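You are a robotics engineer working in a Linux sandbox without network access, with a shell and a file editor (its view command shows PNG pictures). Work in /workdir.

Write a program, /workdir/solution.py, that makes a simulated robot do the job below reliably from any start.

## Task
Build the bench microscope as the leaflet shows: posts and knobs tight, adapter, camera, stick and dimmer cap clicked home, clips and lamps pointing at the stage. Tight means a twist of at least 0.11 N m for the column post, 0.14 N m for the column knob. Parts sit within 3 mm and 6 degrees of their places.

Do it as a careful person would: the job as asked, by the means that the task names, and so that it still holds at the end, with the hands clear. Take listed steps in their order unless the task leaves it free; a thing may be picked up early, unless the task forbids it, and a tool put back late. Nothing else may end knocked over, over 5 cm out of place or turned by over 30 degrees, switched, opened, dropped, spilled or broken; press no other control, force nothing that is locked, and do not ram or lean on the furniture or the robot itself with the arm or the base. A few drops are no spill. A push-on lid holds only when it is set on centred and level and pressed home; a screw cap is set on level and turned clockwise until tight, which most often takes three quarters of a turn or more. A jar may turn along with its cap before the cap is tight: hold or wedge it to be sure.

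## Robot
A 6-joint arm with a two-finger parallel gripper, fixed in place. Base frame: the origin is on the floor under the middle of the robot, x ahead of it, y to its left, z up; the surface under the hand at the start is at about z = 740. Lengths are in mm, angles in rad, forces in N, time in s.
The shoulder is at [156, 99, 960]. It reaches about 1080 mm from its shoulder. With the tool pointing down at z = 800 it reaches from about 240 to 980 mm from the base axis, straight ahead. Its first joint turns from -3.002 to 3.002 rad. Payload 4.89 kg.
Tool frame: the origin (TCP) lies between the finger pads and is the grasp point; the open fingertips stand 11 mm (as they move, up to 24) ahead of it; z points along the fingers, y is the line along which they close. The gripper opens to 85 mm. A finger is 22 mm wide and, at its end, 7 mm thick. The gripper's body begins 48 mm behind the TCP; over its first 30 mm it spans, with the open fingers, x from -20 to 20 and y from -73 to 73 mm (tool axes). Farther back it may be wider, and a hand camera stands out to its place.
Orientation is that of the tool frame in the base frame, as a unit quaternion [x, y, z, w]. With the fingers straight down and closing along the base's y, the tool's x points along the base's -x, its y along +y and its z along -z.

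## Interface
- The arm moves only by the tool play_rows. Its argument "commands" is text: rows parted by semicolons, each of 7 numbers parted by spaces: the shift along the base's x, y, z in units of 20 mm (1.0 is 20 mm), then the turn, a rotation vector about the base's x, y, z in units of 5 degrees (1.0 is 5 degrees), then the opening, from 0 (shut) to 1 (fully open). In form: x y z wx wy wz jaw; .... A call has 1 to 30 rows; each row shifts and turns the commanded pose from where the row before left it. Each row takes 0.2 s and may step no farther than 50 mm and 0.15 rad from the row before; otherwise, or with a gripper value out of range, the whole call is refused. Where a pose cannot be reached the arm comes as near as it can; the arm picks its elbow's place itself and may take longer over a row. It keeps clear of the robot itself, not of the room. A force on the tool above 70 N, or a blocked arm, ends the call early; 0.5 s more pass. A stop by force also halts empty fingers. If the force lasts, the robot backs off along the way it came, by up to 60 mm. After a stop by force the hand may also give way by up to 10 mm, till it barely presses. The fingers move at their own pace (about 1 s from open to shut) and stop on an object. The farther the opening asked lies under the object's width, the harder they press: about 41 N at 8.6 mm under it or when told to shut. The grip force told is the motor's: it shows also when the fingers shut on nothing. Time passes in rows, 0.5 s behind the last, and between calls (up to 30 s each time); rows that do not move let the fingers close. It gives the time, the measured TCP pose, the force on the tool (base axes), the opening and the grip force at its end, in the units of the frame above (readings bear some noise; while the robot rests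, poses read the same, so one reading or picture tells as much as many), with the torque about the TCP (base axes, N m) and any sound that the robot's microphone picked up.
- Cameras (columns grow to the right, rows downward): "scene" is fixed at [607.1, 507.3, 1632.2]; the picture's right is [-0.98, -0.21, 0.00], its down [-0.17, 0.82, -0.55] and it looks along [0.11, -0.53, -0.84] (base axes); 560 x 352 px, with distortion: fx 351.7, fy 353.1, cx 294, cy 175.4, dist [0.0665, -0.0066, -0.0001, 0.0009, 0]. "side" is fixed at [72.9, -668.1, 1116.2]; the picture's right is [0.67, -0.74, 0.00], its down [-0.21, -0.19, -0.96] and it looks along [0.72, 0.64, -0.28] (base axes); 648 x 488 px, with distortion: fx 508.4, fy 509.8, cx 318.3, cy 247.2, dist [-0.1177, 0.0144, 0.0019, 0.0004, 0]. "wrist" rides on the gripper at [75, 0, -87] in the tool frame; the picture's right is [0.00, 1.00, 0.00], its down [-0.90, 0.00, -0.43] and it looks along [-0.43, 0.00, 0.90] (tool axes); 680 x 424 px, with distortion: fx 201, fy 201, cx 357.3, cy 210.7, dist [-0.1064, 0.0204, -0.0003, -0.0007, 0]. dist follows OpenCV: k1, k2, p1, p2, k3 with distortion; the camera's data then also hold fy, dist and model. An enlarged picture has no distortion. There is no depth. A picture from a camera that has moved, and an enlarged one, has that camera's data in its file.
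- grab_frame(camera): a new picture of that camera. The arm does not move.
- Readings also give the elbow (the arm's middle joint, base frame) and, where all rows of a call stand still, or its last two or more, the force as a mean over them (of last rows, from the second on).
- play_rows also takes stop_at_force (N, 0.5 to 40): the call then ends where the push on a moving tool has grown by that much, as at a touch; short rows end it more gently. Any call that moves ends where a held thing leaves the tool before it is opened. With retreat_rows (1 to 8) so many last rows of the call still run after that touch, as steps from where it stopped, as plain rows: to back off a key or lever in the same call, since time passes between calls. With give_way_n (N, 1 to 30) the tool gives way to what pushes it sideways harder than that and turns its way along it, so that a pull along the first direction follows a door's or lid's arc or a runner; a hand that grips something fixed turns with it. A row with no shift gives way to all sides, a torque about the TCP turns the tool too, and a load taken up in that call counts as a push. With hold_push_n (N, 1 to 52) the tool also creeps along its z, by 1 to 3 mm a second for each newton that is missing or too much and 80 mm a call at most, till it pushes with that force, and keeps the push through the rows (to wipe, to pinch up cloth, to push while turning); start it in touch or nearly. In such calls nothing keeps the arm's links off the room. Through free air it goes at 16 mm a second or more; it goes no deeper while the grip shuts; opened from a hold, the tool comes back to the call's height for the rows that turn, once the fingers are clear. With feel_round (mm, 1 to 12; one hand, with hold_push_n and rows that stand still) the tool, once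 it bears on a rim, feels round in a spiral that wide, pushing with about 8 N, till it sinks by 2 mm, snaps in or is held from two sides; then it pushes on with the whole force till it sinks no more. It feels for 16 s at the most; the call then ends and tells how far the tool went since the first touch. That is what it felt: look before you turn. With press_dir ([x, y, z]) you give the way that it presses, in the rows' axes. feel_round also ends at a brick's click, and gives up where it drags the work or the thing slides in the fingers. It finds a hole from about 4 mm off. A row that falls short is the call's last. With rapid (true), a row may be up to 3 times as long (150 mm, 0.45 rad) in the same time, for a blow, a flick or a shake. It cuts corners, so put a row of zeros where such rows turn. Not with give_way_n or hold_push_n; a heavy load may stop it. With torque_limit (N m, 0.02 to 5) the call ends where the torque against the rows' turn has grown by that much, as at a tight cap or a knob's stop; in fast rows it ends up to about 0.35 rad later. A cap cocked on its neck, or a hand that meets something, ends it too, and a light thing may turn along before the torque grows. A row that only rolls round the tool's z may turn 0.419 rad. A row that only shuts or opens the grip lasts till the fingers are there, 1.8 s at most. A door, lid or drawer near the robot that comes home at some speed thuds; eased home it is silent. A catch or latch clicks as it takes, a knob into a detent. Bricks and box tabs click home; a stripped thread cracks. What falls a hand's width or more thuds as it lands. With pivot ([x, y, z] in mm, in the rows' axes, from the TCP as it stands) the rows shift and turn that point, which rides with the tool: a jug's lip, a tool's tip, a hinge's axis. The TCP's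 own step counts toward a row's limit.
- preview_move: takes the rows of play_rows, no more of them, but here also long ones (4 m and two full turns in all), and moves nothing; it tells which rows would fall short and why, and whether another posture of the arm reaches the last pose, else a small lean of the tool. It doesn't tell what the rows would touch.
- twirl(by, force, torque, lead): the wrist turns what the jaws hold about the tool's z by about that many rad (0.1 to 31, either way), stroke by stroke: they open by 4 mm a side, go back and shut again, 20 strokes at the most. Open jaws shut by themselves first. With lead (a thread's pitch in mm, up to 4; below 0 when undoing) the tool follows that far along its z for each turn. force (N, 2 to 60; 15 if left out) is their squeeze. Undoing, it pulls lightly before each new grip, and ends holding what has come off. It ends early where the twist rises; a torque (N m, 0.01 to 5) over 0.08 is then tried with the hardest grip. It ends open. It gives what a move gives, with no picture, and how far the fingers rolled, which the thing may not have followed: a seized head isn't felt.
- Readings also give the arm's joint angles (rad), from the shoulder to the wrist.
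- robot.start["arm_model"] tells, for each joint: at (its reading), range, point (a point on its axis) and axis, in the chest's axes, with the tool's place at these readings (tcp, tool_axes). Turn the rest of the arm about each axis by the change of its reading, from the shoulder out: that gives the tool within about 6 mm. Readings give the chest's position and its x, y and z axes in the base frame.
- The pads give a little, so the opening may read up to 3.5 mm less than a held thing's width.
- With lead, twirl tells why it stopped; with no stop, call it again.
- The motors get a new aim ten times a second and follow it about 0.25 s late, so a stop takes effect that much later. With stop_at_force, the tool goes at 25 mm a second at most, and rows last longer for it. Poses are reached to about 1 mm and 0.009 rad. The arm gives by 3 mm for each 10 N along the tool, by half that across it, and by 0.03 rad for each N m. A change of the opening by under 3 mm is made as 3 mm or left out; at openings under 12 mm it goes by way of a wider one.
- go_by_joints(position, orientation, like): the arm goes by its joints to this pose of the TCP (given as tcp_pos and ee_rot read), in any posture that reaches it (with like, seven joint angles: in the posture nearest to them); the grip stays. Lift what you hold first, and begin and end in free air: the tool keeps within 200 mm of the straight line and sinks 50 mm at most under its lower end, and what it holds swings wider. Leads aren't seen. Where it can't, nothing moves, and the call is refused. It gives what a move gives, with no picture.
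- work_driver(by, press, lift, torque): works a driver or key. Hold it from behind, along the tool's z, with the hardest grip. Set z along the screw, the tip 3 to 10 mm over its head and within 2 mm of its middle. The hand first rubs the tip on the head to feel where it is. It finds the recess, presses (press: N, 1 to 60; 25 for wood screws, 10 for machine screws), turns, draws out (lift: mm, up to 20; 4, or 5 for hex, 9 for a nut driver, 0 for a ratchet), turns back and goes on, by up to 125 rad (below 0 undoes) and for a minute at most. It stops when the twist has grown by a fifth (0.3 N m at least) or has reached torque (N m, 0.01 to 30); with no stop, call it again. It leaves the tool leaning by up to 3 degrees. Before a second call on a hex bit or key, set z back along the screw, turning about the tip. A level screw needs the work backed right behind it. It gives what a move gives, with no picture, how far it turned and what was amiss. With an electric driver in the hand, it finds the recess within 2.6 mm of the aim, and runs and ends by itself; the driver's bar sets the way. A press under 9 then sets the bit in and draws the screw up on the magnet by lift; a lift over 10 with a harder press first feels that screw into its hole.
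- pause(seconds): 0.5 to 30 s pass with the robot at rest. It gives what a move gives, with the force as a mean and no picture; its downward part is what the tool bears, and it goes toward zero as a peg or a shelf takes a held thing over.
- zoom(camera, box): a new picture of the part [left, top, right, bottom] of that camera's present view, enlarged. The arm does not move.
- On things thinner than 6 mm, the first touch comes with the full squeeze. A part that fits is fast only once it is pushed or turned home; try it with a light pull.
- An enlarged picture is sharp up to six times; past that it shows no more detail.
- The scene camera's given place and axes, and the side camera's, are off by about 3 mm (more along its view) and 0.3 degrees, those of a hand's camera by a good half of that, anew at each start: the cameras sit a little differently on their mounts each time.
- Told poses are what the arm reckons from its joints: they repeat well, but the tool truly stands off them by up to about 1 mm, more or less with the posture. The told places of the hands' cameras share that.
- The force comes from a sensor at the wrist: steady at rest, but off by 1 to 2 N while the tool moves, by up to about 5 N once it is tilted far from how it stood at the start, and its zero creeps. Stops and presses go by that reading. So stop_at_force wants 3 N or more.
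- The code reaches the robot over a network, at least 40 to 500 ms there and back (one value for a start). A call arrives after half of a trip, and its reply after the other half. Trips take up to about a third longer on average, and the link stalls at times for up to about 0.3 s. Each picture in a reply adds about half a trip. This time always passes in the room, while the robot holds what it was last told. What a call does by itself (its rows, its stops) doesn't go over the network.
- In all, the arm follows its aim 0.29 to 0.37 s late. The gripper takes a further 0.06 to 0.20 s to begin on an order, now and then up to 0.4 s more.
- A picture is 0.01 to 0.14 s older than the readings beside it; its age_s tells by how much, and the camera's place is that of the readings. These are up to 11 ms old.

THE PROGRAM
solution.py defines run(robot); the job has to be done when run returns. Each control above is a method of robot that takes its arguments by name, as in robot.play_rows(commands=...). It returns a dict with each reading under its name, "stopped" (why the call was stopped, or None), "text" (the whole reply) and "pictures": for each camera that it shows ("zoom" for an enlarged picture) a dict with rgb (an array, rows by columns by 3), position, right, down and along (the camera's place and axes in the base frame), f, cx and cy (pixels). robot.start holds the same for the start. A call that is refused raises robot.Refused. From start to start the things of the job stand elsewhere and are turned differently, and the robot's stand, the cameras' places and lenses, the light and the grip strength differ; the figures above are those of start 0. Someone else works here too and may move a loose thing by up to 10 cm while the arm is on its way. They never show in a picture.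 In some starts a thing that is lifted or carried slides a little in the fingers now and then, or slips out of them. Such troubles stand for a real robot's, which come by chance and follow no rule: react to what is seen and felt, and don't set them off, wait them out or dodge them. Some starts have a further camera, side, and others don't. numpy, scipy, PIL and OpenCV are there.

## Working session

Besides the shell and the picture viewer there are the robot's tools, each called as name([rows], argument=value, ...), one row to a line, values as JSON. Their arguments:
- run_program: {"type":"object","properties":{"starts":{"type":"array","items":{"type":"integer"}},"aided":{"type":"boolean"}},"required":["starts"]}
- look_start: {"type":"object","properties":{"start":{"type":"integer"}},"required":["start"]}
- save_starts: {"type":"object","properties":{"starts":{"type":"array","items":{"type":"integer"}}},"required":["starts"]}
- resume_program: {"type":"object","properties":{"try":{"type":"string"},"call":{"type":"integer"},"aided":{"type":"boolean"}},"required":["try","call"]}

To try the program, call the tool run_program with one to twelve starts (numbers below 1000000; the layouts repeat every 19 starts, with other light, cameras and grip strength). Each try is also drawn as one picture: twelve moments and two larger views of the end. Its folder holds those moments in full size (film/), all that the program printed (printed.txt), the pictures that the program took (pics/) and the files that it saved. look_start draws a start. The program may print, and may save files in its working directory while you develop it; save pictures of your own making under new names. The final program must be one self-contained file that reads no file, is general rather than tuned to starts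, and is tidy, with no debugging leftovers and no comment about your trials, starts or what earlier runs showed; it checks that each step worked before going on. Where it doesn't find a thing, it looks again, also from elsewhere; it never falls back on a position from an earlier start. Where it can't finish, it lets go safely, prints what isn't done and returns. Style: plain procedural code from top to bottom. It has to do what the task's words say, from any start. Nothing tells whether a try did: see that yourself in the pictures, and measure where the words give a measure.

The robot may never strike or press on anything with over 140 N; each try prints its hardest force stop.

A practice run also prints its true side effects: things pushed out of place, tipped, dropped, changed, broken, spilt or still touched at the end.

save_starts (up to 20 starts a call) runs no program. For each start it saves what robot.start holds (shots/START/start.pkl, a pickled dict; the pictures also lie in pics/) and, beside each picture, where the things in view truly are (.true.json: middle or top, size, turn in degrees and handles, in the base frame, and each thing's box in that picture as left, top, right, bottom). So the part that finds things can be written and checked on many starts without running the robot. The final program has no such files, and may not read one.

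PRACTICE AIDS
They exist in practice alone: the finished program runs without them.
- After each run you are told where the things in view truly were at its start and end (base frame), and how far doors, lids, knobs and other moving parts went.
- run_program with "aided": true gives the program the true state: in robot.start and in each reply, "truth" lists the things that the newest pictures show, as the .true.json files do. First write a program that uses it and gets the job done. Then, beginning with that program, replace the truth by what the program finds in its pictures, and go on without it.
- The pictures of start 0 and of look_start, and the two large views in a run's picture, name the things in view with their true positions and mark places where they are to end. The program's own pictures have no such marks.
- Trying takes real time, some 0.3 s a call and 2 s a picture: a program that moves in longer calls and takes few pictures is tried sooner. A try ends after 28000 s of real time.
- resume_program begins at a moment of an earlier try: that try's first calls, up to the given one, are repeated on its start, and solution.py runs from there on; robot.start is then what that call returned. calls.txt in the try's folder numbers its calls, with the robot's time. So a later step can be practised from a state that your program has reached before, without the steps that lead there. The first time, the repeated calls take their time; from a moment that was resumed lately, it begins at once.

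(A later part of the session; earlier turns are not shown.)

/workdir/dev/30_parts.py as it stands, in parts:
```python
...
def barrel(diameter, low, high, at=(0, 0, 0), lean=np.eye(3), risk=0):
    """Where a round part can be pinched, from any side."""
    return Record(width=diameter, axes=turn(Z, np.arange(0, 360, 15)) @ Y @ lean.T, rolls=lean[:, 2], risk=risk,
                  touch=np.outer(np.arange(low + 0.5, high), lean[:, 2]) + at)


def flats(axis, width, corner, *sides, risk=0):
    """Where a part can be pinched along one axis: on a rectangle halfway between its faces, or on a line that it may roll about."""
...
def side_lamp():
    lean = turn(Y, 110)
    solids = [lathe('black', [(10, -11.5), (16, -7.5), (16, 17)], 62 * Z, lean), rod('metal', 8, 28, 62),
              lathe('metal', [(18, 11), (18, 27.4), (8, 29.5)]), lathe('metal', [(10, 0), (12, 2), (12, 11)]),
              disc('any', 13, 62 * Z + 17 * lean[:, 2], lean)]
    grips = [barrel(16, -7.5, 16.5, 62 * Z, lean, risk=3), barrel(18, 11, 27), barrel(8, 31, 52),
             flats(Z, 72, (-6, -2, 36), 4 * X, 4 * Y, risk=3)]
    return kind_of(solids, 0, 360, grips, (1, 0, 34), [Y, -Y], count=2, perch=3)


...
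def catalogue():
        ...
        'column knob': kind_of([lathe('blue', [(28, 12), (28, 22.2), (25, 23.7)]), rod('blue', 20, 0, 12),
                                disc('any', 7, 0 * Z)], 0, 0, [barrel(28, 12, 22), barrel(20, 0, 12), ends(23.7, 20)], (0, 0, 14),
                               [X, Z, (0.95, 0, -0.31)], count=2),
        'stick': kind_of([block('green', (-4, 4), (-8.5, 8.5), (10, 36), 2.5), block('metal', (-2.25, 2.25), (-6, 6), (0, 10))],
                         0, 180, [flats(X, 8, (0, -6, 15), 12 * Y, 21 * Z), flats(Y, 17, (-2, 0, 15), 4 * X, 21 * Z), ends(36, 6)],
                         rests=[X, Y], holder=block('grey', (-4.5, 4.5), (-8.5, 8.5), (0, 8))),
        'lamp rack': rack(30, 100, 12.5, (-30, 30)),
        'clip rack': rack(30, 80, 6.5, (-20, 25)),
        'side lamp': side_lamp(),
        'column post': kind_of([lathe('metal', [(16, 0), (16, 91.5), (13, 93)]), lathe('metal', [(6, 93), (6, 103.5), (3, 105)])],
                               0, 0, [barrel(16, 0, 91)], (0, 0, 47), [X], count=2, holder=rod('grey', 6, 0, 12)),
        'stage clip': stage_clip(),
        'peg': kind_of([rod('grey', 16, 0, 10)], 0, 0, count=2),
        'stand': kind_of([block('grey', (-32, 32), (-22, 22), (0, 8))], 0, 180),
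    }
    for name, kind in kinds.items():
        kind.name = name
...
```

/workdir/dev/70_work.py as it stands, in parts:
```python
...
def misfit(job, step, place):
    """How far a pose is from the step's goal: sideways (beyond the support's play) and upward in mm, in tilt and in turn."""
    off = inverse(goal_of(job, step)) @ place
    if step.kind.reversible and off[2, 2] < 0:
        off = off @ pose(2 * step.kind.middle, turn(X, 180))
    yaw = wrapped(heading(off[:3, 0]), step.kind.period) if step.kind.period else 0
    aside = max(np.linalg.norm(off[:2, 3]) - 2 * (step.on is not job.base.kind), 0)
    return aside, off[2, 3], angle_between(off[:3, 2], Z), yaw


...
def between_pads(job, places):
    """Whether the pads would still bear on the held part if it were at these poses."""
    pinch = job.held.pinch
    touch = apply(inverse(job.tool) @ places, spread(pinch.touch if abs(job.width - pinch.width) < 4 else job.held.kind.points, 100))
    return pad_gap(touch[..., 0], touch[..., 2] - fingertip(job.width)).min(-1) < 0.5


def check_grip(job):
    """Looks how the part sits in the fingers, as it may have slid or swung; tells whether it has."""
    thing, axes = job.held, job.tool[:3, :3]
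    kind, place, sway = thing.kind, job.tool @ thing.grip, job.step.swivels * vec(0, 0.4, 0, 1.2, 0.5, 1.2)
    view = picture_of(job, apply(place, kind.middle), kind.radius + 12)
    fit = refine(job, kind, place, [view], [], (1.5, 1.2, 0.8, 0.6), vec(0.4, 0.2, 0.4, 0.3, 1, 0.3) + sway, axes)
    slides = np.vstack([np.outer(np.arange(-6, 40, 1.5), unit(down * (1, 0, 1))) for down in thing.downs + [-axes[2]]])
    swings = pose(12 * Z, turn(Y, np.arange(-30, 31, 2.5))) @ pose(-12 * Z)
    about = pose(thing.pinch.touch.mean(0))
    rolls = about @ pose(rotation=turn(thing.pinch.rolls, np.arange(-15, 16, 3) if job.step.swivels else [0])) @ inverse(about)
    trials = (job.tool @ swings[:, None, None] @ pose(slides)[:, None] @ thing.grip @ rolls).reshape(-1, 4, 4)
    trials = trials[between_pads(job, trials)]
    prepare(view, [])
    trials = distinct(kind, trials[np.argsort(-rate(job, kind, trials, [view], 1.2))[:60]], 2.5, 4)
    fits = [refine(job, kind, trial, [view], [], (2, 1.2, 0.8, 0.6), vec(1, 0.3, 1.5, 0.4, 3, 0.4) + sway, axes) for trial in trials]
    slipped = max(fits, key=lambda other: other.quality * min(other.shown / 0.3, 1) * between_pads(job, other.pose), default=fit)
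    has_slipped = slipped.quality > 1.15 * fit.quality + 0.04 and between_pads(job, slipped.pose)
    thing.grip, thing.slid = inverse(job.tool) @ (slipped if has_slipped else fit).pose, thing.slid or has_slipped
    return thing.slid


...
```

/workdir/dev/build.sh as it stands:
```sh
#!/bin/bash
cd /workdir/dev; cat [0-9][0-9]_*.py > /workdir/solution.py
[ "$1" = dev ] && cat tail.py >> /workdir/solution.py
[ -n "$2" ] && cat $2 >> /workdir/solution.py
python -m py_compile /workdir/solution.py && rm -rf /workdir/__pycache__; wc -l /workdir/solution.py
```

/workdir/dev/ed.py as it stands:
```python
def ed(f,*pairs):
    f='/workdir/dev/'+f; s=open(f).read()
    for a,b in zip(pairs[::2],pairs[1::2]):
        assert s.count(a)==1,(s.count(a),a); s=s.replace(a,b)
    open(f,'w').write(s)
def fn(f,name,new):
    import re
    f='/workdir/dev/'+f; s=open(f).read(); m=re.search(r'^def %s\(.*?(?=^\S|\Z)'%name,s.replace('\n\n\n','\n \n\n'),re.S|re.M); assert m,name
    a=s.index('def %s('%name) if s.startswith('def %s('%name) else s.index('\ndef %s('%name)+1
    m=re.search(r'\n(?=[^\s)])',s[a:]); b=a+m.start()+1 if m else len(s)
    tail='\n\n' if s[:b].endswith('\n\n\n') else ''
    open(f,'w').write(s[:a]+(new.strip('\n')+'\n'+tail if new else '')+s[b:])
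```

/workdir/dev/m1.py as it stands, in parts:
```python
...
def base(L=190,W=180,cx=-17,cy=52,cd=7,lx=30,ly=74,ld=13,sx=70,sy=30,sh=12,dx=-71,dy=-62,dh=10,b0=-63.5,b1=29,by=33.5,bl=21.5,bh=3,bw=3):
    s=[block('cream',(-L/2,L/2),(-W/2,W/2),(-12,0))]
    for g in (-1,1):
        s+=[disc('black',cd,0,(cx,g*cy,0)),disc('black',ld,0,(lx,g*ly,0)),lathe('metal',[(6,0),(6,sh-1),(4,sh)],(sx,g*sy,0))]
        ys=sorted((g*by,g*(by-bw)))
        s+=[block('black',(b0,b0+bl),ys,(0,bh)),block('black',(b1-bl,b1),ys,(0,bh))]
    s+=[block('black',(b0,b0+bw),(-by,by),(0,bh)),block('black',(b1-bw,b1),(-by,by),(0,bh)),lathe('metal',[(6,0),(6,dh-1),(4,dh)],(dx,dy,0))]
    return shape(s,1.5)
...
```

```bash
cd /workdir/dev; cat > e.py <<'E'
from ed import *
ed('30_parts.py', "barrel(16, -7.5, 16.5, 62 * Z, lean, risk=3), barrel(18, 11, 27), barrel(8, 31, 52),", "barrel(16, -7.5, 16.5, 62 * Z, lean, risk=1), barrel(18, 11, 27, risk=1.5), barrel(8, 31, 52, risk=1.5),")
ed('70_work.py', "has_slipped = slipped.quality > 1.15 * fit.quality + 0.04 and between_pads(job, slipped.pose)",
 "has_slipped = slipped.quality > max(1.15 * fit.quality + 0.04, min(1.4 * fit.quality, 0.55)) and between_pads(job, slipped.pose)",
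 "aside = max(np.linalg.norm(off[:2, 3]) - 2 * (step.on is not job.base.kind), 0)", "aside = max(np.linalg.norm(off[:2, 3]) - 2 * (step.mouth > 5), 0)",
 "sideways (beyond the support's play)", "sideways (beyond a socket's play)")
E
python e.py; grep -n "def barrel" -A8 30_parts.py; cat t4.py; tail -2 ../runs/031_start80/calls.txt
```

```text
30:def barrel(diameter, low, high, at=(0, 0, 0), lean=np.eye(3), risk=0):
31-    """Where a round part can be pinched, from any side."""
32-    return Record(width=diameter, axes=turn(Z, np.arange(0, 360, 15)) @ Y @ lean.T, rolls=lean[:, 2], risk=risk,
33-                  touch=np.outer(np.arange(low + 0.5, high), lean[:, 2]) + at)
34-
35-
36-def flats(axis, width, corner, *sides, risk=0):
37-    """Where a part can be pinched along one axis: on a rectangle halfway between its faces, or on a line that it may roll about."""
38-    touch = np.array([corner], float)
from t5 import *
def rel(job,T): return '(%.0f %.0f %.0f t%.0f y%.0f)' % (*(T[:3,3]-job.base.pose[:3,3]), angle_between(T[:3, 2], Z), heading(T[:3, 0]))
def desc(job,r): return r and 'c%.1f w%d l%d o%d/%d t%.0f/%.0f'%(r.cost, r.hold.grip.width, r.hold.lean, r.opening, r.release, angle_between((r.place @ r.grasp)[:3, 2], -Z), angle_between((r.target @ r.grasp)[:3, 2], -Z))
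V='-v' in sys.argv; C='-c' in sys.argv
def simulate(i,last=19):
    job=loaded(i); job.views=None
    if i not in RUNS:
        job.things=[job.base]+[g for g in job.gt if g.kind.grips and g.kind.name!='camera']+[t for t in job.things[1:] if not t.kind.grips or t.kind.name=='camera']; job.floor=ground(job,map_points(job,1)).astype(np.float32)
    t00=time.time(); out=[]; job.plans=[]
    for step in job.steps[:last]:
        job.step=step
        used=[s.part for s in job.steps if s.done]; c=[t for t in job.things if t.kind is step.kind and t not in used]
        if not c: out.append('no '+step.kind.name); continue
        thing=max(c,key=lambda t:getattr(t,'belief',0)); t0=time.time(); s=step.kind.name+' '+rel(job,thing.pose); odd=False; goal=goal_of(job,step)
        for k in range(4):
            plan=direct=plan_move(job,thing,choice_of(levelled(thing.kind,thing.pose)),goal_poses(job,step),step)
            if direct is None or direct.cost>FAIR_GRASP+2:
                odd=True; detour=plan_detour(job,step,thing); s+=' | [direct %s]'%(direct and '%.1f'%direct.cost)
                if direct is None or detour and max(detour.cost,detour.onward)<direct.cost-2: plan=detour
            if plan is None: s+=' NONE'; break
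            thing.pose=plan.target; job.plans.append((step,plan))
            if plan is direct:
                s+=' | '+desc(job,plan); odd|=plan.cost>13
                if abs(misfit(job,step,plan.target)[3])>3 or (plan.hold.lean and (step.twist or step.clicks)):
                    yaw=misfit(job,step,plan.target)[3]*step.swivels
                    p2=plan_move(job,thing,choice_of(plan.target),choice_of(pose(plan.target[:3,3],turn(Z,-yaw)@plan.target[:3,:3])),step,True); s+=' | adjust %.0f '%yaw+str(desc(job,p2)); odd|=p2 is None
                break
            s+=' park '+desc(job,plan)+rel(job,plan.target)
        thing.pose=goal; step.part=thing; step.done=True
        if V or odd: out.append(s+' %.0fs'%(time.time()-t0))
    print('L%d %.0fs'%(i,time.time()-t00),*out,sep='\n   ',flush=True); return job
if __name__=='__main__':
    for i in map(int,[a for a in sys.argv[1:] if a[0]!='-']): simulate(i,4 if C else 19)
604 1133.5 s play_rows
605 1135.0 s play_rows
```

```bash
cd /workdir/dev; export OMP_NUM_THREADS=1 OPENBLAS_NUM_THREADS=1; python - <<'E'
from ed import *
ed('30_parts.py', "flats(Z, 72, (-6, -2, 36), 4 * X, 4 * Y, risk=3)", "flats(Z, 72, (-6, -2, 36), 4 * X, 4 * Y, risk=4)")
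E
(python t4.py -v 0 1 2 3 4 5 6 7 8 9 | grep "^L\|lamp" > /tmp/o1 &  python t4.py -v 10 11 12 13 14 15 16 17 18 | grep "^L\|lamp" > /tmp/o2; wait); cat /tmp/o1 /tmp/o2 | sed 's/side lamp//' | tr -d '\n' | sed 's/L\([0-9]\)/\nL\1/g; s/  */ /g' | cut -c1-250
```

```text
L0 50s (160 -226 -18 t1 y65) | c5.0 w16 l330 o26/26 t31/30 1s (120 -365 -16 t92 y-82) | [direct None] park c10.9 w72 l75 o82/82 t10/15(-5 -249 -9 t90 y-120) | c14.2 w18 l60 o28/54 t30/60 | adjust 75 c5.7 w16 l0 o26/26 t0/0 2s
L1 57s (25 -233 -17 t1 y87) | c5.2 w16 l330 o26/26 t31/30 1s (61 -270 -17 t1 y100) | c4.7 w16 l330 o26/26 t31/30 1s
L2 43s (162 -270 -17 t1 y-98) | c4.7 w16 l330 o26/26 t31/30 1s (209 -167 -25 t1 y108) | c5.3 w16 l0 o26/26 t1/0 1s
L3 52s (91 -238 -17 t1 y-78) | c4.2 w16 l345 o26/26 t16/15 1s (177 -277 -25 t2 y-157) | c5.0 w16 l345 o26/26 t17/15 1s
L4 56s (181 -182 -25 t1 y-68) | c5.2 w16 l345 o26/26 t16/15 0s (163 -325 -18 t1 y-48) | c4.5 w16 l330 o26/26 t31/30 1s
L5 48s (129 -250 -15 t2 y180) | c5.1 w16 l345 o26/26 t17/15 0s (129 -310 -16 t2 y-180) | c5.0 w16 l345 o26/26 t17/15 1s
L6 46s (182 -294 -26 t1 y-7) | c4.1 w16 l345 o26/26 t16/15 0s (168 -172 -17 t1 y160) | c7.1 w16 l345 o34/34 t20/20 0s
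L7 63s (129 -250 -15 t1 y180) | c4.9 w16 l330 o26/26 t31/30 1s (82 -286 -17 t1 y121) | c4.8 w16 l330 o26/26 t31/30 1s
L8 45s (76 -276 -18 t1 y-170) | c6.8 w16 l0 o26/26 t1/0 1s (81 -230 -17 t1 y-103) | c4.7 w16 l330 o26/26 t31/30 1s
L9 52s (167 -185 -17 t0 y6) | c4.8 w16 l345 o26/26 t15/15 1s (189 -278 -26 t0 y57) | c4.6 w16 l330 o26/26 t30/30 1s
L10 57s (201 -184 -25 t1 y82) | c5.3 w16 l0 o26/26 t1/0 1s (150 -339 -7 t99 y-130) | [direct None] park c13.9 w18 l240 o36/36 t25/33(-32 208 -9 t90 y-40) | [direct 17.5] | c17.5 w18 l330 o28/54 t60/30 4s
L11 59s (162 -219 -17 t1 y88) | c5.5 w16 l0 o26/26 t1/0 1s (96 -335 -17 t1 y75) | c4.7 w16 l330 o26/26 t31/30 1s
L12 51s (93 -307 -17 t1 y-160) | c4.4 w16 l345 o26/26 t16/15 1s (180 -247 -25 t2 y-106) | c4.6 w16 l330 o26/26 t32/30 1s
L13 62s (80 -234 -17 t1 y154) | c4.5 w16 l345 o26/26 t16/15 1s (166 -296 -18 t1 y-1) | c4.5 w16 l330 o26/26 t31/30 1s
L14 54s (39 -229 -17 t0 y21) | c4.6 w16 l330 o26/26 t30/30 1s (78 -293 -18 t1 y108) | c5.2 w16 l0 o26/26 t1/0 1s
L15 37s (30 -206 -18 t1 y-92) | c4.6 w16 l330 o26/26 t31/30 1s (57 -289 -18 t1 y83) | c4.7 w16 l330 o26/26 t31/30 1s
L16 46s (129 -310 -15 t1 y180) | c5.1 w16 l345 o26/26 t16/15 1s (209 -282 -25 t1 y-58) | c4.7 w16 l345 o26/26 t16/15 1s
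L17 46s (69 -328 -18 t1 y131) | c4.8 w16 l15 o26/26 t16/15 1s (178 -276 -25 t1 y17) | c4.6 w16 l330 o26/26 t31/30 1s
L18 60s (168 -249 -17 t1 y40) | c4.3 w16 l345 o26/26 t16/15 1s (84 -327 -17 t1 y152) | c5.0 w16 l345 o26/26 t16/15 1s
```

```bash
cd /workdir/dev; echo "023_start80 8 9" > resume.txt; ./build.sh dev
```

```text
2084 /workdir/solution.py
```

resume_program(try="031_start80", call=605)

```text
start 80: the program ran to its end; ended at 1585 s after 271 calls; force stops 0; side effects: none; picture: runs/034_start80/film.png
truly, at the start (base frame, mm): stage plate middle [550.0, 143.0, 760.0], turned -88.0 degrees; stage clip middle [562.0, 310.0, 753.0], turned 127.0 degrees; spacer tube middle [667.0, 341.0, 777.0], turned -89.0 degrees; stage clip middle [483.0, 273.0, 754.0], turned 71.0 degrees; spacer tube middle [489.0, 67.0, 785.0], turned 129.0 degrees; lens arm middle [708.0, 158.0, 765.0], turned -90.0 degrees; ring light middle [786.0, -45.0, 764.0], turned 91.0 degrees; zoom lens middle [639.0, -196.0, 790.0], turned 129.0 degrees; small monitor middle [747.0, -182.0, 787.0], turned -90.0 degrees; side lamp middle [802.0, -206.0, 776.0], turned -68.0 degrees; side lamp middle [785.0, -349.0, 784.0], turned -47.0 degrees; column post middle [755.0, 300.0, 800.0], turned 180.0 degrees; column post middle [755.0, 256.0, 800.0], turned 180.0 degrees; column knob middle [620.0, 296.0, 760.0], turned 180.0 degrees; column knob middle [704.0, 267.0, 760.0], turned -75.0 degrees; mount adapter middle [646.0, -311.0, 759.0], turned -34.0 degrees
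truly, at the end (base frame, mm): stage plate middle [603.0, -21.0, 770.0], turned -90.0 degrees; stage clip middle [603.0, 16.0, 771.0], turned -90.0 degrees; spacer tube middle [689.0, 9.0, 803.0], turned -149.0 degrees; stage clip middle [603.0, -58.0, 771.0], turned 89.0 degrees; spacer tube middle [688.0, -51.0, 803.0], turned 144.0 degrees; lens arm middle [708.0, 158.0, 765.0], turned -90.0 degrees; ring light middle [786.0, -45.0, 764.0], turned 92.0 degrees; zoom lens middle [639.0, -196.0, 790.0], turned 129.0 degrees; small monitor middle [747.0, -182.0, 787.0], turned -90.0 degrees; side lamp middle [649.0, -93.0, 790.0], turned 123.0 degrees; side lamp middle [648.0, 51.0, 790.0], turned -123.0 degrees; column post middle [688.0, -51.0, 819.0], turned 111.0 degrees; column post middle [688.0, 9.0, 819.0], turned 156.0 degrees; column knob middle [620.0, 296.0, 760.0], turned 180.0 degrees; column knob middle [704.0, 267.0, 760.0], turned -75.0 degrees; mount adapter middle [646.0, -311.0, 759.0], turned -34.0 degrees
side lamp: something is in the way of the fingers at the side lamp; trying again
['lens arm', 'column knob', 'column knob', 'ring light', 'zoom lens', 'adapter', 'camera', 'monitor', 'stick']
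```

```bash
cd /workdir/dev; ./build.sh dev; df -h /workdir | tail -1
```

```text
2084 /workdir/solution.py
/dev/vda        252G   14G   68G  17% /
```

run_program(starts=[88,89,90,91,92,93,94,95,96,97])

```text
start 88: the program ran to its end; ended at 2096 s after 919 calls; force stops 0; side effects: none; picture: runs/035_start88/film.png
truly, at the start (base frame, mm): stage plate middle [600.0, 43.0, 760.0], turned -88.0 degrees; stage clip middle [590.0, 188.0, 767.0], turned 0.0 degrees; spacer tube middle [528.0, 239.0, 777.0], turned -77.0 degrees; stage clip middle [570.0, 108.0, 753.0], turned 143.0 degrees; spacer tube middle [875.0, 113.0, 777.0], turned -144.0 degrees; lens arm middle [758.0, 58.0, 765.0], turned -90.0 degrees; ring light middle [820.0, -162.0, 764.0], turned -138.0 degrees; zoom lens middle [705.0, -305.0, 790.0], turned 41.0 degrees; small monitor middle [797.0, -282.0, 787.0], turned -90.0 degrees; side lamp middle [849.0, -371.0, 776.0], turned -107.0 degrees; side lamp middle [761.0, -430.0, 784.0], turned -160.0 degrees; column post middle [805.0, 200.0, 800.0], turned -180.0 degrees; column post middle [805.0, 156.0, 800.0], turned -180.0 degrees; column knob middle [687.0, 213.0, 760.0], turned 46.0 degrees; column knob middle [642.0, 146.0, 760.0], turned -69.0 degrees; mount adapter middle [650.0, -423.0, 759.0], turned -17.0 degrees
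truly, at the end (base frame, mm): stage plate middle [652.0, -122.0, 770.0], turned -90.0 degrees; stage clip middle [652.0, -160.0, 771.0], turned 90.0 degrees; spacer tube middle [738.0, -92.0, 803.0], turned -92.0 degrees; stage clip middle [652.0, -85.0, 771.0], turned -92.0 degrees; spacer tube middle [739.0, -152.0, 803.0], turned 127.0 degrees; lens arm middle [690.0, -108.0, 856.0], turned -90.0 degrees; ring light middle [653.0, -123.0, 854.0], turned 178.0 degrees; zoom lens middle [653.0, -123.0, 868.0], turned 42.0 degrees; small monitor middle [713.0, -64.0, 899.0], turned -90.0 degrees; side lamp middle [699.0, -50.0, 790.0], turned -123.0 degrees; side lamp middle [700.0, -195.0, 790.0], turned 123.0 degrees; column post middle [739.0, -152.0, 819.0], turned 97.0 degrees; column post middle [739.0, -92.0, 819.0], turned 156.0 degrees; column knob middle [739.0, -92.0, 872.0], turned 64.0 degrees; column knob middle [739.0, -152.0, 872.0], turned -93.0 degrees; mount adapter middle [652.0, -123.0, 913.0], turned -2.0 degrees
The microscope is built.

start 89: the program ran to its end; ended at 2059 s after 923 calls; force stops 0; side effects: none; picture: runs/035_start89/film.png
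truly, at the start (base frame, mm): stage plate middle [500.0, 93.0, 760.0], turned -88.0 degrees; stage clip middle [509.0, 283.0, 755.0], turned -62.0 degrees; spacer tube middle [733.0, -11.0, 785.0], turned -133.0 degrees; stage clip middle [401.0, 251.0, 748.0], turned 122.0 degrees; spacer tube middle [768.0, 119.0, 777.0], turned -166.0 degrees; lens arm middle [658.0, 108.0, 765.0], turned -90.0 degrees; ring light middle [412.0, -317.0, 760.0], turned -132.0 degrees; zoom lens middle [708.0, -113.0, 790.0], turned -157.0 degrees; small monitor middle [697.0, -232.0, 787.0], turned -90.0 degrees; side lamp middle [648.0, -305.0, 784.0], turned 154.0 degrees; side lamp middle [738.0, -368.0, 784.0], turned -1.0 degrees; column post middle [705.0, 250.0, 800.0], turned 180.0 degrees; column post middle [705.0, 206.0, 800.0], turned 180.0 degrees; column knob middle [543.0, 328.0, 752.0], turned 160.0 degrees; column knob middle [513.0, 198.0, 760.0], turned 65.0 degrees; mount adapter middle [525.0, -383.0, 759.0], turned 73.0 degrees
truly, at the end (base frame, mm): stage plate middle [552.0, -72.0, 770.0], turned -90.0 degrees; stage clip middle [551.0, -110.0, 771.0], turned 91.0 degrees; spacer tube middle [638.0, -102.0, 803.0], turned -118.0 degrees; stage clip middle [552.0, -35.0, 771.0], turned -90.0 degrees; spacer tube middle [638.0, -43.0, 803.0], turned 104.0 degrees; lens arm middle [589.0, -58.0, 856.0], turned -90.0 degrees; ring light middle [554.0, -73.0, 854.0], turned -148.0 degrees; zoom lens middle [554.0, -72.0, 868.0], turned -173.0 degrees; small monitor middle [613.0, -13.0, 899.0], turned -90.0 degrees; side lamp middle [600.0, -145.0, 790.0], turned 123.0 degrees; side lamp middle [599.0, -1.0, 790.0], turned -123.0 degrees; column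 post middle [638.0, -103.0, 819.0], turned 93.0 degrees; column post middle [638.0, -43.0, 819.0], turned 174.0 degrees; column knob middle [638.0, -103.0, 872.0], turned -135.0 degrees; column knob middle [638.0, -43.0, 872.0], turned 10.0 degrees; mount adapter middle [553.0, -72.0, 913.0], turned 88.0 degrees
The microscope is built.

start 90: the program ran to its end; ended at 2249 s after 987 calls; force stops 0; side effects: none; picture: runs/035_start90/film.png
truly, at the start (base frame, mm): stage plate middle [700.0, 93.0, 760.0], turned -88.0 degrees; stage clip middle [629.0, 220.0, 752.0], turned 153.0 degrees; spacer tube middle [843.0, 248.0, 785.0], turned -90.0 degrees; stage clip middle [713.0, 203.0, 753.0], turned -86.0 degrees; spacer tube middle [971.0, 196.0, 777.0], turned 17.0 degrees; lens arm middle [840.0, 93.0, 765.0], turned 89.0 degrees; ring light middle [805.0, -220.0, 764.0], turned -90.0 degrees; zoom lens middle [742.0, -292.0, 790.0], turned 127.0 degrees; small monitor middle [897.0, -232.0, 787.0], turned -90.0 degrees; side lamp middle [811.0, -300.0, 784.0], turned 21.0 degrees; side lamp middle [848.0, -363.0, 784.0], turned 108.0 degrees; column post middle [905.0, 250.0, 800.0], turned 180.0 degrees; column post middle [905.0, 206.0, 800.0], turned 180.0 degrees; column knob middle [770.0, 246.0, 760.0], turned 180.0 degrees; column knob middle [770.0, 186.0, 760.0], turned 180.0 degrees; mount adapter middle [730.0, -396.0, 759.0], turned 53.0 degrees
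truly, at the end (base frame, mm): stage plate middle [753.0, -71.0, 770.0], turned -90.0 degrees; stage clip middle [753.0, -34.0, 771.0], turned -93.0 degrees; spacer tube middle [840.0, -101.0, 803.0], turned 165.0 degrees; stage clip middle [754.0, -109.0, 771.0], turned 88.0 degrees; spacer tube middle [840.0, -42.0, 803.0], turned 18.0 degrees; lens arm middle [790.0, -57.0, 856.0], turned -90.0 degrees; ring light middle [754.0, -73.0, 854.0], turned -30.0 degrees; zoom lens middle [754.0, -73.0, 869.0], turned 143.0 degrees; small monitor middle [813.0, -13.0, 899.0], turned -90.0 degrees; side lamp middle [800.0, -144.0, 790.0], turned 123.0 degrees; side lamp middle [800.0, 0.0, 790.0], turned -123.0 degrees; column post middle [839.0, -102.0, 819.0], turned 110.0 degrees; column post middle [839.0, -42.0, 819.0], turned 155.0 degrees; column knob middle [839.0, -42.0, 872.0], turned 106.0 degrees; column knob middle [839.0, -102.0, 872.0], turned 138.0 degrees; mount adapter middle [753.0, -73.0, 914.0], turned 84.0 degrees
The microscope is built.

start 91: the program ran to its end; ended at 1812 s after 989 calls; force stops 0; side effects: none; picture: runs/035_start91/film.png
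truly, at the start (base frame, mm): stage plate middle [650.0, 193.0, 760.0], turned -88.0 degrees; stage clip middle [580.0, 329.0, 753.0], turned 101.0 degrees; spacer tube middle [681.0, 437.0, 753.0], turned 172.0 degrees; stage clip middle [587.0, 176.0, 753.0], turned -103.0 degrees; spacer tube middle [815.0, 344.0, 785.0], turned -158.0 degrees; lens arm middle [808.0, 208.0, 765.0], turned -90.0 degrees; ring light middle [923.0, -226.0, 756.0], turned 4.0 degrees; zoom lens middle [951.0, -28.0, 761.0], turned -89.0 degrees; small monitor middle [847.0, -132.0, 787.0], turned -90.0 degrees; side lamp middle [750.0, -179.0, 784.0], turned -92.0 degrees; side lamp middle [777.0, -260.0, 784.0], turned 83.0 degrees; column post middle [855.0, 350.0, 800.0], turned 180.0 degrees; column post middle [855.0, 306.0, 800.0], turned 180.0 degrees; column knob middle [720.0, 346.0, 760.0], turned 180.0 degrees; column knob middle [662.0, 272.0, 760.0], turned 178.0 degrees; mount adapter middle [725.0, -276.0, 759.0], turned 9.0 degrees
truly, at the end (base frame, mm): stage plate middle [702.0, 28.0, 770.0], turned -90.0 degrees; stage clip middle [703.0, -10.0, 771.0], turned 90.0 degrees; spacer tube middle [789.0, 58.0, 803.0], turned 180.0 degrees; stage clip middle [703.0, 66.0, 771.0], turned -90.0 degrees; spacer tube middle [789.0, -2.0, 803.0], turned -173.0 degrees; lens arm middle [740.0, 44.0, 856.0], turned -90.0 degrees; ring light middle [703.0, 29.0, 854.0], turned 152.0 degrees; zoom lens middle [703.0, 28.0, 868.0], turned 109.0 degrees; small monitor middle [764.0, 88.0, 899.0], turned -90.0 degrees; side lamp middle [750.0, -44.0, 790.0], turned 123.0 degrees; side lamp middle [750.0, 100.0, 790.0], turned -123.0 degrees; column post middle [789.0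, -2.0, 819.0], turned 122.0 degrees; column post middle [789.0, 58.0, 819.0], turned -171.0 degrees; column knob middle [789.0, 58.0, 872.0], turned 126.0 degrees; column knob middle [789.0, -2.0, 872.0], turned -175.0 degrees; mount adapter middle [702.0, 28.0, 913.0], turned 24.0 degrees
dimmer cap: the fingers did not close on the dimmer cap; trying again
The microscope is built.

start 92: the program ran to its end; ended at 1698 s after 918 calls; force stops 0; side effects: staff tee was pushed out of place; picture: runs/035_start92/film.png
truly, at the start (base frame, mm): stage plate middle [550.0, 93.0, 760.0], turned -88.0 degrees; stage clip middle [503.0, 265.0, 751.0], turned -93.0 degrees; spacer tube middle [833.0, -56.0, 753.0], turned -81.0 degrees; stage clip middle [482.0, 210.0, 759.0], turned -32.0 degrees; spacer tube middle [809.0, 162.0, 777.0], turned -4.0 degrees; lens arm middle [708.0, 108.0, 765.0], turned -90.0 degrees; ring light middle [690.0, -224.0, 764.0], turned -174.0 degrees; zoom lens middle [700.0, -308.0, 790.0], turned -112.0 degrees; small monitor middle [747.0, -232.0, 787.0], turned -90.0 degrees; side lamp middle [830.0, -355.0, 776.0], turned -58.0 degrees; side lamp middle [748.0, -382.0, 786.0], turned 180.0 degrees; column post middle [755.0, 250.0, 800.0], turned 180.0 degrees; column post middle [755.0, 206.0, 800.0], turned 180.0 degrees; column knob middle [688.0, 209.0, 760.0], turned 119.0 degrees; column knob middle [620.0, 186.0, 760.0], turned 180.0 degrees; mount adapter middle [695.0, -372.0, 759.0], turned -176.0 degrees
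truly, at the end (base frame, mm): stage plate middle [602.0, -72.0, 770.0], turned -90.0 degrees; stage clip middle [603.0, -110.0, 771.0], turned 90.0 degrees; spacer tube middle [688.0, -42.0, 803.0], turned -167.0 degrees; stage clip middle [602.0, -34.0, 771.0], turned -91.0 degrees; spacer tube middle [689.0, -102.0, 803.0], turned -93.0 degrees; lens arm middle [639.0, -57.0, 856.0], turned -90.0 degrees; ring light middle [603.0, -71.0, 854.0], turned 140.0 degrees; zoom lens middle [603.0, -71.0, 868.0], turned -113.0 degrees; small monitor middle [663.0, -12.0, 899.0], turned -90.0 degrees; side lamp middle [649.0, 1.0, 790.0], turned -124.0 degrees; side lamp middle [649.0, -144.0, 790.0], turned 123.0 degrees; column post middle [688.0, -102.0, 819.0], turned 110.0 degrees; column post middle [688.0, -42.0, 819.0], turned 170.0 degrees; column knob middle [688.0, -42.0, 872.0], turned -172.0 degrees; column knob middle [688.0, -102.0, 872.0], turned 172.0 degrees; mount adapter middle [602.0, -71.0, 913.0], turned -161.0 degrees
The microscope is built.

start 93: the program ran to its end; ended at 1803 s after 948 calls; force stops 0; side effects: none; picture: runs/035_start93/film.png
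truly, at the start (base frame, mm): stage plate middle [500.0, 43.0, 760.0], turned -88.0 degrees; stage clip middle [490.0, 188.0, 767.0], turned 0.0 degrees; spacer tube middle [755.0, 13.0, 777.0], turned 168.0 degrees; stage clip middle [507.0, 144.0, 753.0], turned -88.0 degrees; spacer tube middle [471.0, 283.0, 753.0], turned -2.0 degrees; lens arm middle [658.0, 58.0, 765.0], turned -90.0 degrees; ring light middle [758.0, -139.0, 760.0], turned 140.0 degrees; zoom lens middle [581.0, -288.0, 790.0], turned -29.0 degrees; small monitor middle [697.0, -282.0, 787.0], turned -90.0 degrees; side lamp middle [749.0, -398.0, 776.0], turned 18.0 degrees; side lamp middle [637.0, -448.0, 784.0], turned 131.0 degrees; column post middle [705.0, 200.0, 800.0], turned 180.0 degrees; column post middle [705.0, 156.0, 800.0], turned 180.0 degrees; column knob middle [659.0, 270.0, 752.0], turned 147.0 degrees; column knob middle [557.0, 162.0, 760.0], turned -26.0 degrees; mount adapter middle [579.0, -417.0, 759.0], turned -86.0 degrees
truly, at the end (base frame, mm): stage plate middle [552.0, -123.0, 770.0], turned -90.0 degrees; stage clip middle [553.0, -160.0, 771.0], turned 90.0 degrees; spacer tube middle [639.0, -153.0, 803.0], turned -177.0 degrees; stage clip middle [553.0, -85.0, 771.0], turned -90.0 degrees; spacer tube middle [639.0, -93.0, 803.0], turned -89.0 degrees; lens arm middle [590.0, -108.0, 856.0], turned -90.0 degrees; ring light middle [554.0, -123.0, 854.0], turned -105.0 degrees; zoom lens middle [554.0, -123.0, 868.0], turned -14.0 degrees; small monitor middle [614.0, -64.0, 899.0], turned -89.0 degrees; side lamp middle [600.0, -195.0, 790.0], turned 123.0 degrees; side lamp middle [599.0, -51.0, 790.0], turned -123.0 degrees; column post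 middle [639.0, -152.0, 819.0], turned 96.0 degrees; column post middle [639.0, -92.0, 819.0], turned 155.0 degrees; column knob middle [639.0, -92.0, 872.0], turned -35.0 degrees; column knob middle [639.0, -152.0, 872.0], turned -49.0 degrees; mount adapter middle [553.0, -123.0, 913.0], turned -74.0 degrees
The microscope is built.

start 94: the program ran to its end; ended at 2215 s after 1057 calls; force stops 0; side effects: none; picture: runs/035_start94/film.png
truly, at the start (base frame, mm): stage plate middle [600.0, 43.0, 760.0], turned -88.0 degrees; stage clip middle [575.0, 232.0, 751.0], turned -65.0 degrees; spacer tube middle [873.0, 111.0, 777.0], turned -21.0 degrees; stage clip middle [534.0, 171.0, 753.0], turned 163.0 degrees; spacer tube middle [820.0, -44.0, 785.0], turned 168.0 degrees; lens arm middle [758.0, 58.0, 765.0], turned -90.0 degrees; ring light middle [516.0, -185.0, 761.0], turned -159.0 degrees; zoom lens middle [730.0, -379.0, 790.0], turned -40.0 degrees; small monitor middle [797.0, -282.0, 787.0], turned -90.0 degrees; side lamp middle [840.0, -370.0, 784.0], turned 40.0 degrees; side lamp middle [753.0, -448.0, 784.0], turned 152.0 degrees; column post middle [805.0, 200.0, 800.0], turned 180.0 degrees; column post middle [805.0, 156.0, 800.0], turned 180.0 degrees; column knob middle [643.0, 204.0, 760.0], turned 98.0 degrees; column knob middle [721.0, 168.0, 760.0], turned 144.0 degrees; mount adapter middle [656.0, -431.0, 759.0], turned -144.0 degrees
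truly, at the end (base frame, mm): stage plate middle [653.0, -123.0, 770.0], turned -90.0 degrees; stage clip middle [654.0, -160.0, 771.0], turned 90.0 degrees; spacer tube middle [740.0, -93.0, 803.0], turned -21.0 degrees; stage clip middle [653.0, -86.0, 771.0], turned -90.0 degrees; spacer tube middle [740.0, -153.0, 803.0], turned -176.0 degrees; lens arm middle [691.0, -109.0, 856.0], turned -90.0 degrees; ring light middle [654.0, -124.0, 854.0], turned 170.0 degrees; zoom lens middle [654.0, -124.0, 868.0], turned -21.0 degrees; small monitor middle [714.0, -65.0, 899.0], turned -90.0 degrees; side lamp middle [700.0, -195.0, 790.0], turned 123.0 degrees; side lamp middle [701.0, -51.0, 790.0], turned -123.0 degrees; column post middle [740.0, -153.0, 819.0], turned 93.0 degrees; column post middle [740.0, -93.0, 819.0], turned 156.0 degrees; column knob middle [740.0, -153.0, 872.0], turned 100.0 degrees; column knob middle [740.0, -93.0, 872.0], turned 167.0 degrees; mount adapter middle [653.0, -124.0, 913.0], turned -132.0 degrees
side lamp: the side lamp does not go in; trying again
The microscope is built.

start 95: the program ran to its end; ended at 2255 s after 1112 calls; force stops 0; side effects: none; picture: runs/035_start95/film.png
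truly, at the start (base frame, mm): stage plate middle [650.0, 93.0, 760.0], turned -88.0 degrees; stage clip middle [657.0, 246.0, 753.0], turned 101.0 degrees; spacer tube middle [786.0, 325.0, 753.0], turned 3.0 degrees; stage clip middle [584.0, 151.0, 753.0], turned 80.0 degrees; spacer tube middle [922.0, 168.0, 777.0], turned 171.0 degrees; lens arm middle [808.0, 108.0, 765.0], turned -90.0 degrees; ring light middle [755.0, -220.0, 764.0], turned -90.0 degrees; zoom lens middle [943.0, -409.0, 761.0], turned -96.0 degrees; small monitor middle [847.0, -232.0, 787.0], turned -90.0 degrees; side lamp middle [881.0, -296.0, 784.0], turned 65.0 degrees; side lamp middle [805.0, -444.0, 749.0], turned -81.0 degrees; column post middle [855.0, 250.0, 800.0], turned 180.0 degrees; column post middle [855.0, 206.0, 800.0], turned 180.0 degrees; column knob middle [742.0, 221.0, 760.0], turned -92.0 degrees; column knob middle [689.0, 181.0, 760.0], turned 120.0 degrees; mount adapter middle [754.0, -377.0, 759.0], turned 180.0 degrees
truly, at the end (base frame, mm): stage plate middle [703.0, -72.0, 770.0], turned -90.0 degrees; stage clip middle [704.0, -109.0, 771.0], turned 89.0 degrees; spacer tube middle [789.0, -42.0, 803.0], turned 15.0 degrees; stage clip middle [703.0, -35.0, 771.0], turned -90.0 degrees; spacer tube middle [789.0, -102.0, 803.0], turned -144.0 degrees; lens arm middle [740.0, -57.0, 856.0], turned -90.0 degrees; ring light middle [703.0, -70.0, 854.0], turned -61.0 degrees; zoom lens middle [703.0, -71.0, 868.0], turned 18.0 degrees; small monitor middle [763.0, -12.0, 899.0], turned -90.0 degrees; side lamp middle [749.0, -144.0, 790.0], turned 123.0 degrees; side lamp middle [750.0, 1.0, 790.0], turned -123.0 degrees; column post middle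 [789.0, -102.0, 819.0], turned 110.0 degrees; column post middle [789.0, -42.0, 819.0], turned 171.0 degrees; column knob middle [789.0, -42.0, 872.0], turned -127.0 degrees; column knob middle [789.0, -102.0, 872.0], turned 106.0 degrees; mount adapter middle [702.0, -71.0, 913.0], turned -150.0 degrees
dimmer cap: the fingers did not close on the dimmer cap; trying again
stage clip: the fingers did not close on the stage clip; trying again
The microscope is built.

start 96: the program ran to its end; ended at 2030 s after 920 calls; force stops 0; side effects: none; picture: runs/035_start96/film.png
truly, at the start (base frame, mm): stage plate middle [550.0, 93.0, 760.0], turned -88.0 degrees; stage clip middle [487.0, 243.0, 755.0], turned -41.0 degrees; spacer tube middle [809.0, 24.0, 777.0], turned 4.0 degrees; stage clip middle [545.0, 146.0, 753.0], turned 107.0 degrees; spacer tube middle [466.0, 143.0, 777.0], turned -127.0 degrees; lens arm middle [708.0, 108.0, 765.0], turned -90.0 degrees; ring light middle [683.0, -230.0, 764.0], turned 93.0 degrees; zoom lens middle [564.0, -218.0, 790.0], turned -19.0 degrees; small monitor middle [747.0, -232.0, 787.0], turned -90.0 degrees; side lamp middle [645.0, -304.0, 784.0], turned 87.0 degrees; side lamp middle [681.0, -340.0, 784.0], turned 101.0 degrees; column post middle [755.0, 250.0, 800.0], turned 180.0 degrees; column post middle [755.0, 206.0, 800.0], turned 180.0 degrees; column knob middle [602.0, 259.0, 760.0], turned 131.0 degrees; column knob middle [601.0, 170.0, 760.0], turned -61.0 degrees; mount adapter middle [591.0, -353.0, 759.0], turned 79.0 degrees
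truly, at the end (base frame, mm): stage plate middle [602.0, -71.0, 770.0], turned -90.0 degrees; stage clip middle [603.0, -109.0, 771.0], turned 90.0 degrees; spacer tube middle [689.0, -101.0, 803.0], turned 3.0 degrees; stage clip middle [602.0, -34.0, 771.0], turned -92.0 degrees; spacer tube middle [689.0, -41.0, 803.0], turned 142.0 degrees; lens arm middle [640.0, -57.0, 856.0], turned -90.0 degrees; ring light middle [603.0, -71.0, 854.0], turned 109.0 degrees; zoom lens middle [603.0, -71.0, 868.0], turned -4.0 degrees; small monitor middle [663.0, -12.0, 899.0], turned -90.0 degrees; side lamp middle [650.0, -144.0, 790.0], turned 123.0 degrees; side lamp middle [650.0, 1.0, 790.0], turned -123.0 degrees; column post middle [689.0, -101.0, 819.0], turned 110.0 degrees; column post middle [689.0, -41.0, 819.0], turned 174.0 degrees; column knob middle [689.0, -41.0, 872.0], turned 95.0 degrees; column knob middle [689.0, -101.0, 872.0], turned -58.0 degrees; mount adapter middle [602.0, -71.0, 913.0], turned 110.0 degrees
The microscope is built.

start 97: the program ran to its end; ended at 1887 s after 869 calls; force stops 0; side effects: none; picture: runs/035_start97/film.png
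truly, at the start (base frame, mm): stage plate middle [650.0, 193.0, 760.0], turned -88.0 degrees; stage clip middle [574.0, 311.0, 749.0], turned -143.0 degrees; spacer tube middle [648.0, 426.0, 753.0], turned 1.0 degrees; stage clip middle [552.0, 190.0, 748.0], turned -136.0 degrees; spacer tube middle [664.0, 266.0, 785.0], turned -177.0 degrees; lens arm middle [808.0, 208.0, 765.0], turned -90.0 degrees; ring light middle [755.0, -120.0, 764.0], turned -90.0 degrees; zoom lens middle [692.0, -196.0, 790.0], turned 64.0 degrees; small monitor middle [847.0, -132.0, 787.0], turned -90.0 degrees; side lamp middle [928.0, -137.0, 776.0], turned 109.0 degrees; side lamp middle [882.0, -244.0, 784.0], turned -99.0 degrees; column post middle [855.0, 350.0, 800.0], turned 180.0 degrees; column post middle [855.0, 306.0, 800.0], turned 180.0 degrees; column knob middle [720.0, 346.0, 760.0], turned 180.0 degrees; column knob middle [720.0, 286.0, 760.0], turned 180.0 degrees; mount adapter middle [755.0, -277.0, 759.0], turned 180.0 degrees
truly, at the end (base frame, mm): stage plate middle [703.0, 29.0, 770.0], turned -90.0 degrees; stage clip middle [704.0, 66.0, 771.0], turned -87.0 degrees; spacer tube middle [790.0, 58.0, 803.0], turned -60.0 degrees; stage clip middle [704.0, -9.0, 771.0], turned 90.0 degrees; spacer tube middle [790.0, -1.0, 803.0], turned 166.0 degrees; lens arm middle [740.0, 44.0, 856.0], turned -90.0 degrees; ring light middle [704.0, 30.0, 854.0], turned -31.0 degrees; zoom lens middle [704.0, 30.0, 868.0], turned 80.0 degrees; small monitor middle [764.0, 88.0, 899.0], turned -90.0 degrees; side lamp middle [750.0, 101.0, 790.0], turned -123.0 degrees; side lamp middle [750.0, -43.0, 790.0], turned 123.0 degrees; column post middle [789.0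, -2.0, 819.0], turned 111.0 degrees; column post middle [789.0, 58.0, 819.0], turned 172.0 degrees; column knob middle [789.0, 58.0, 872.0], turned 159.0 degrees; column knob middle [789.0, -2.0, 872.0], turned 110.0 degrees; mount adapter middle [703.0, 30.0, 913.0], turned -164.0 degrees
The microscope is built.
```

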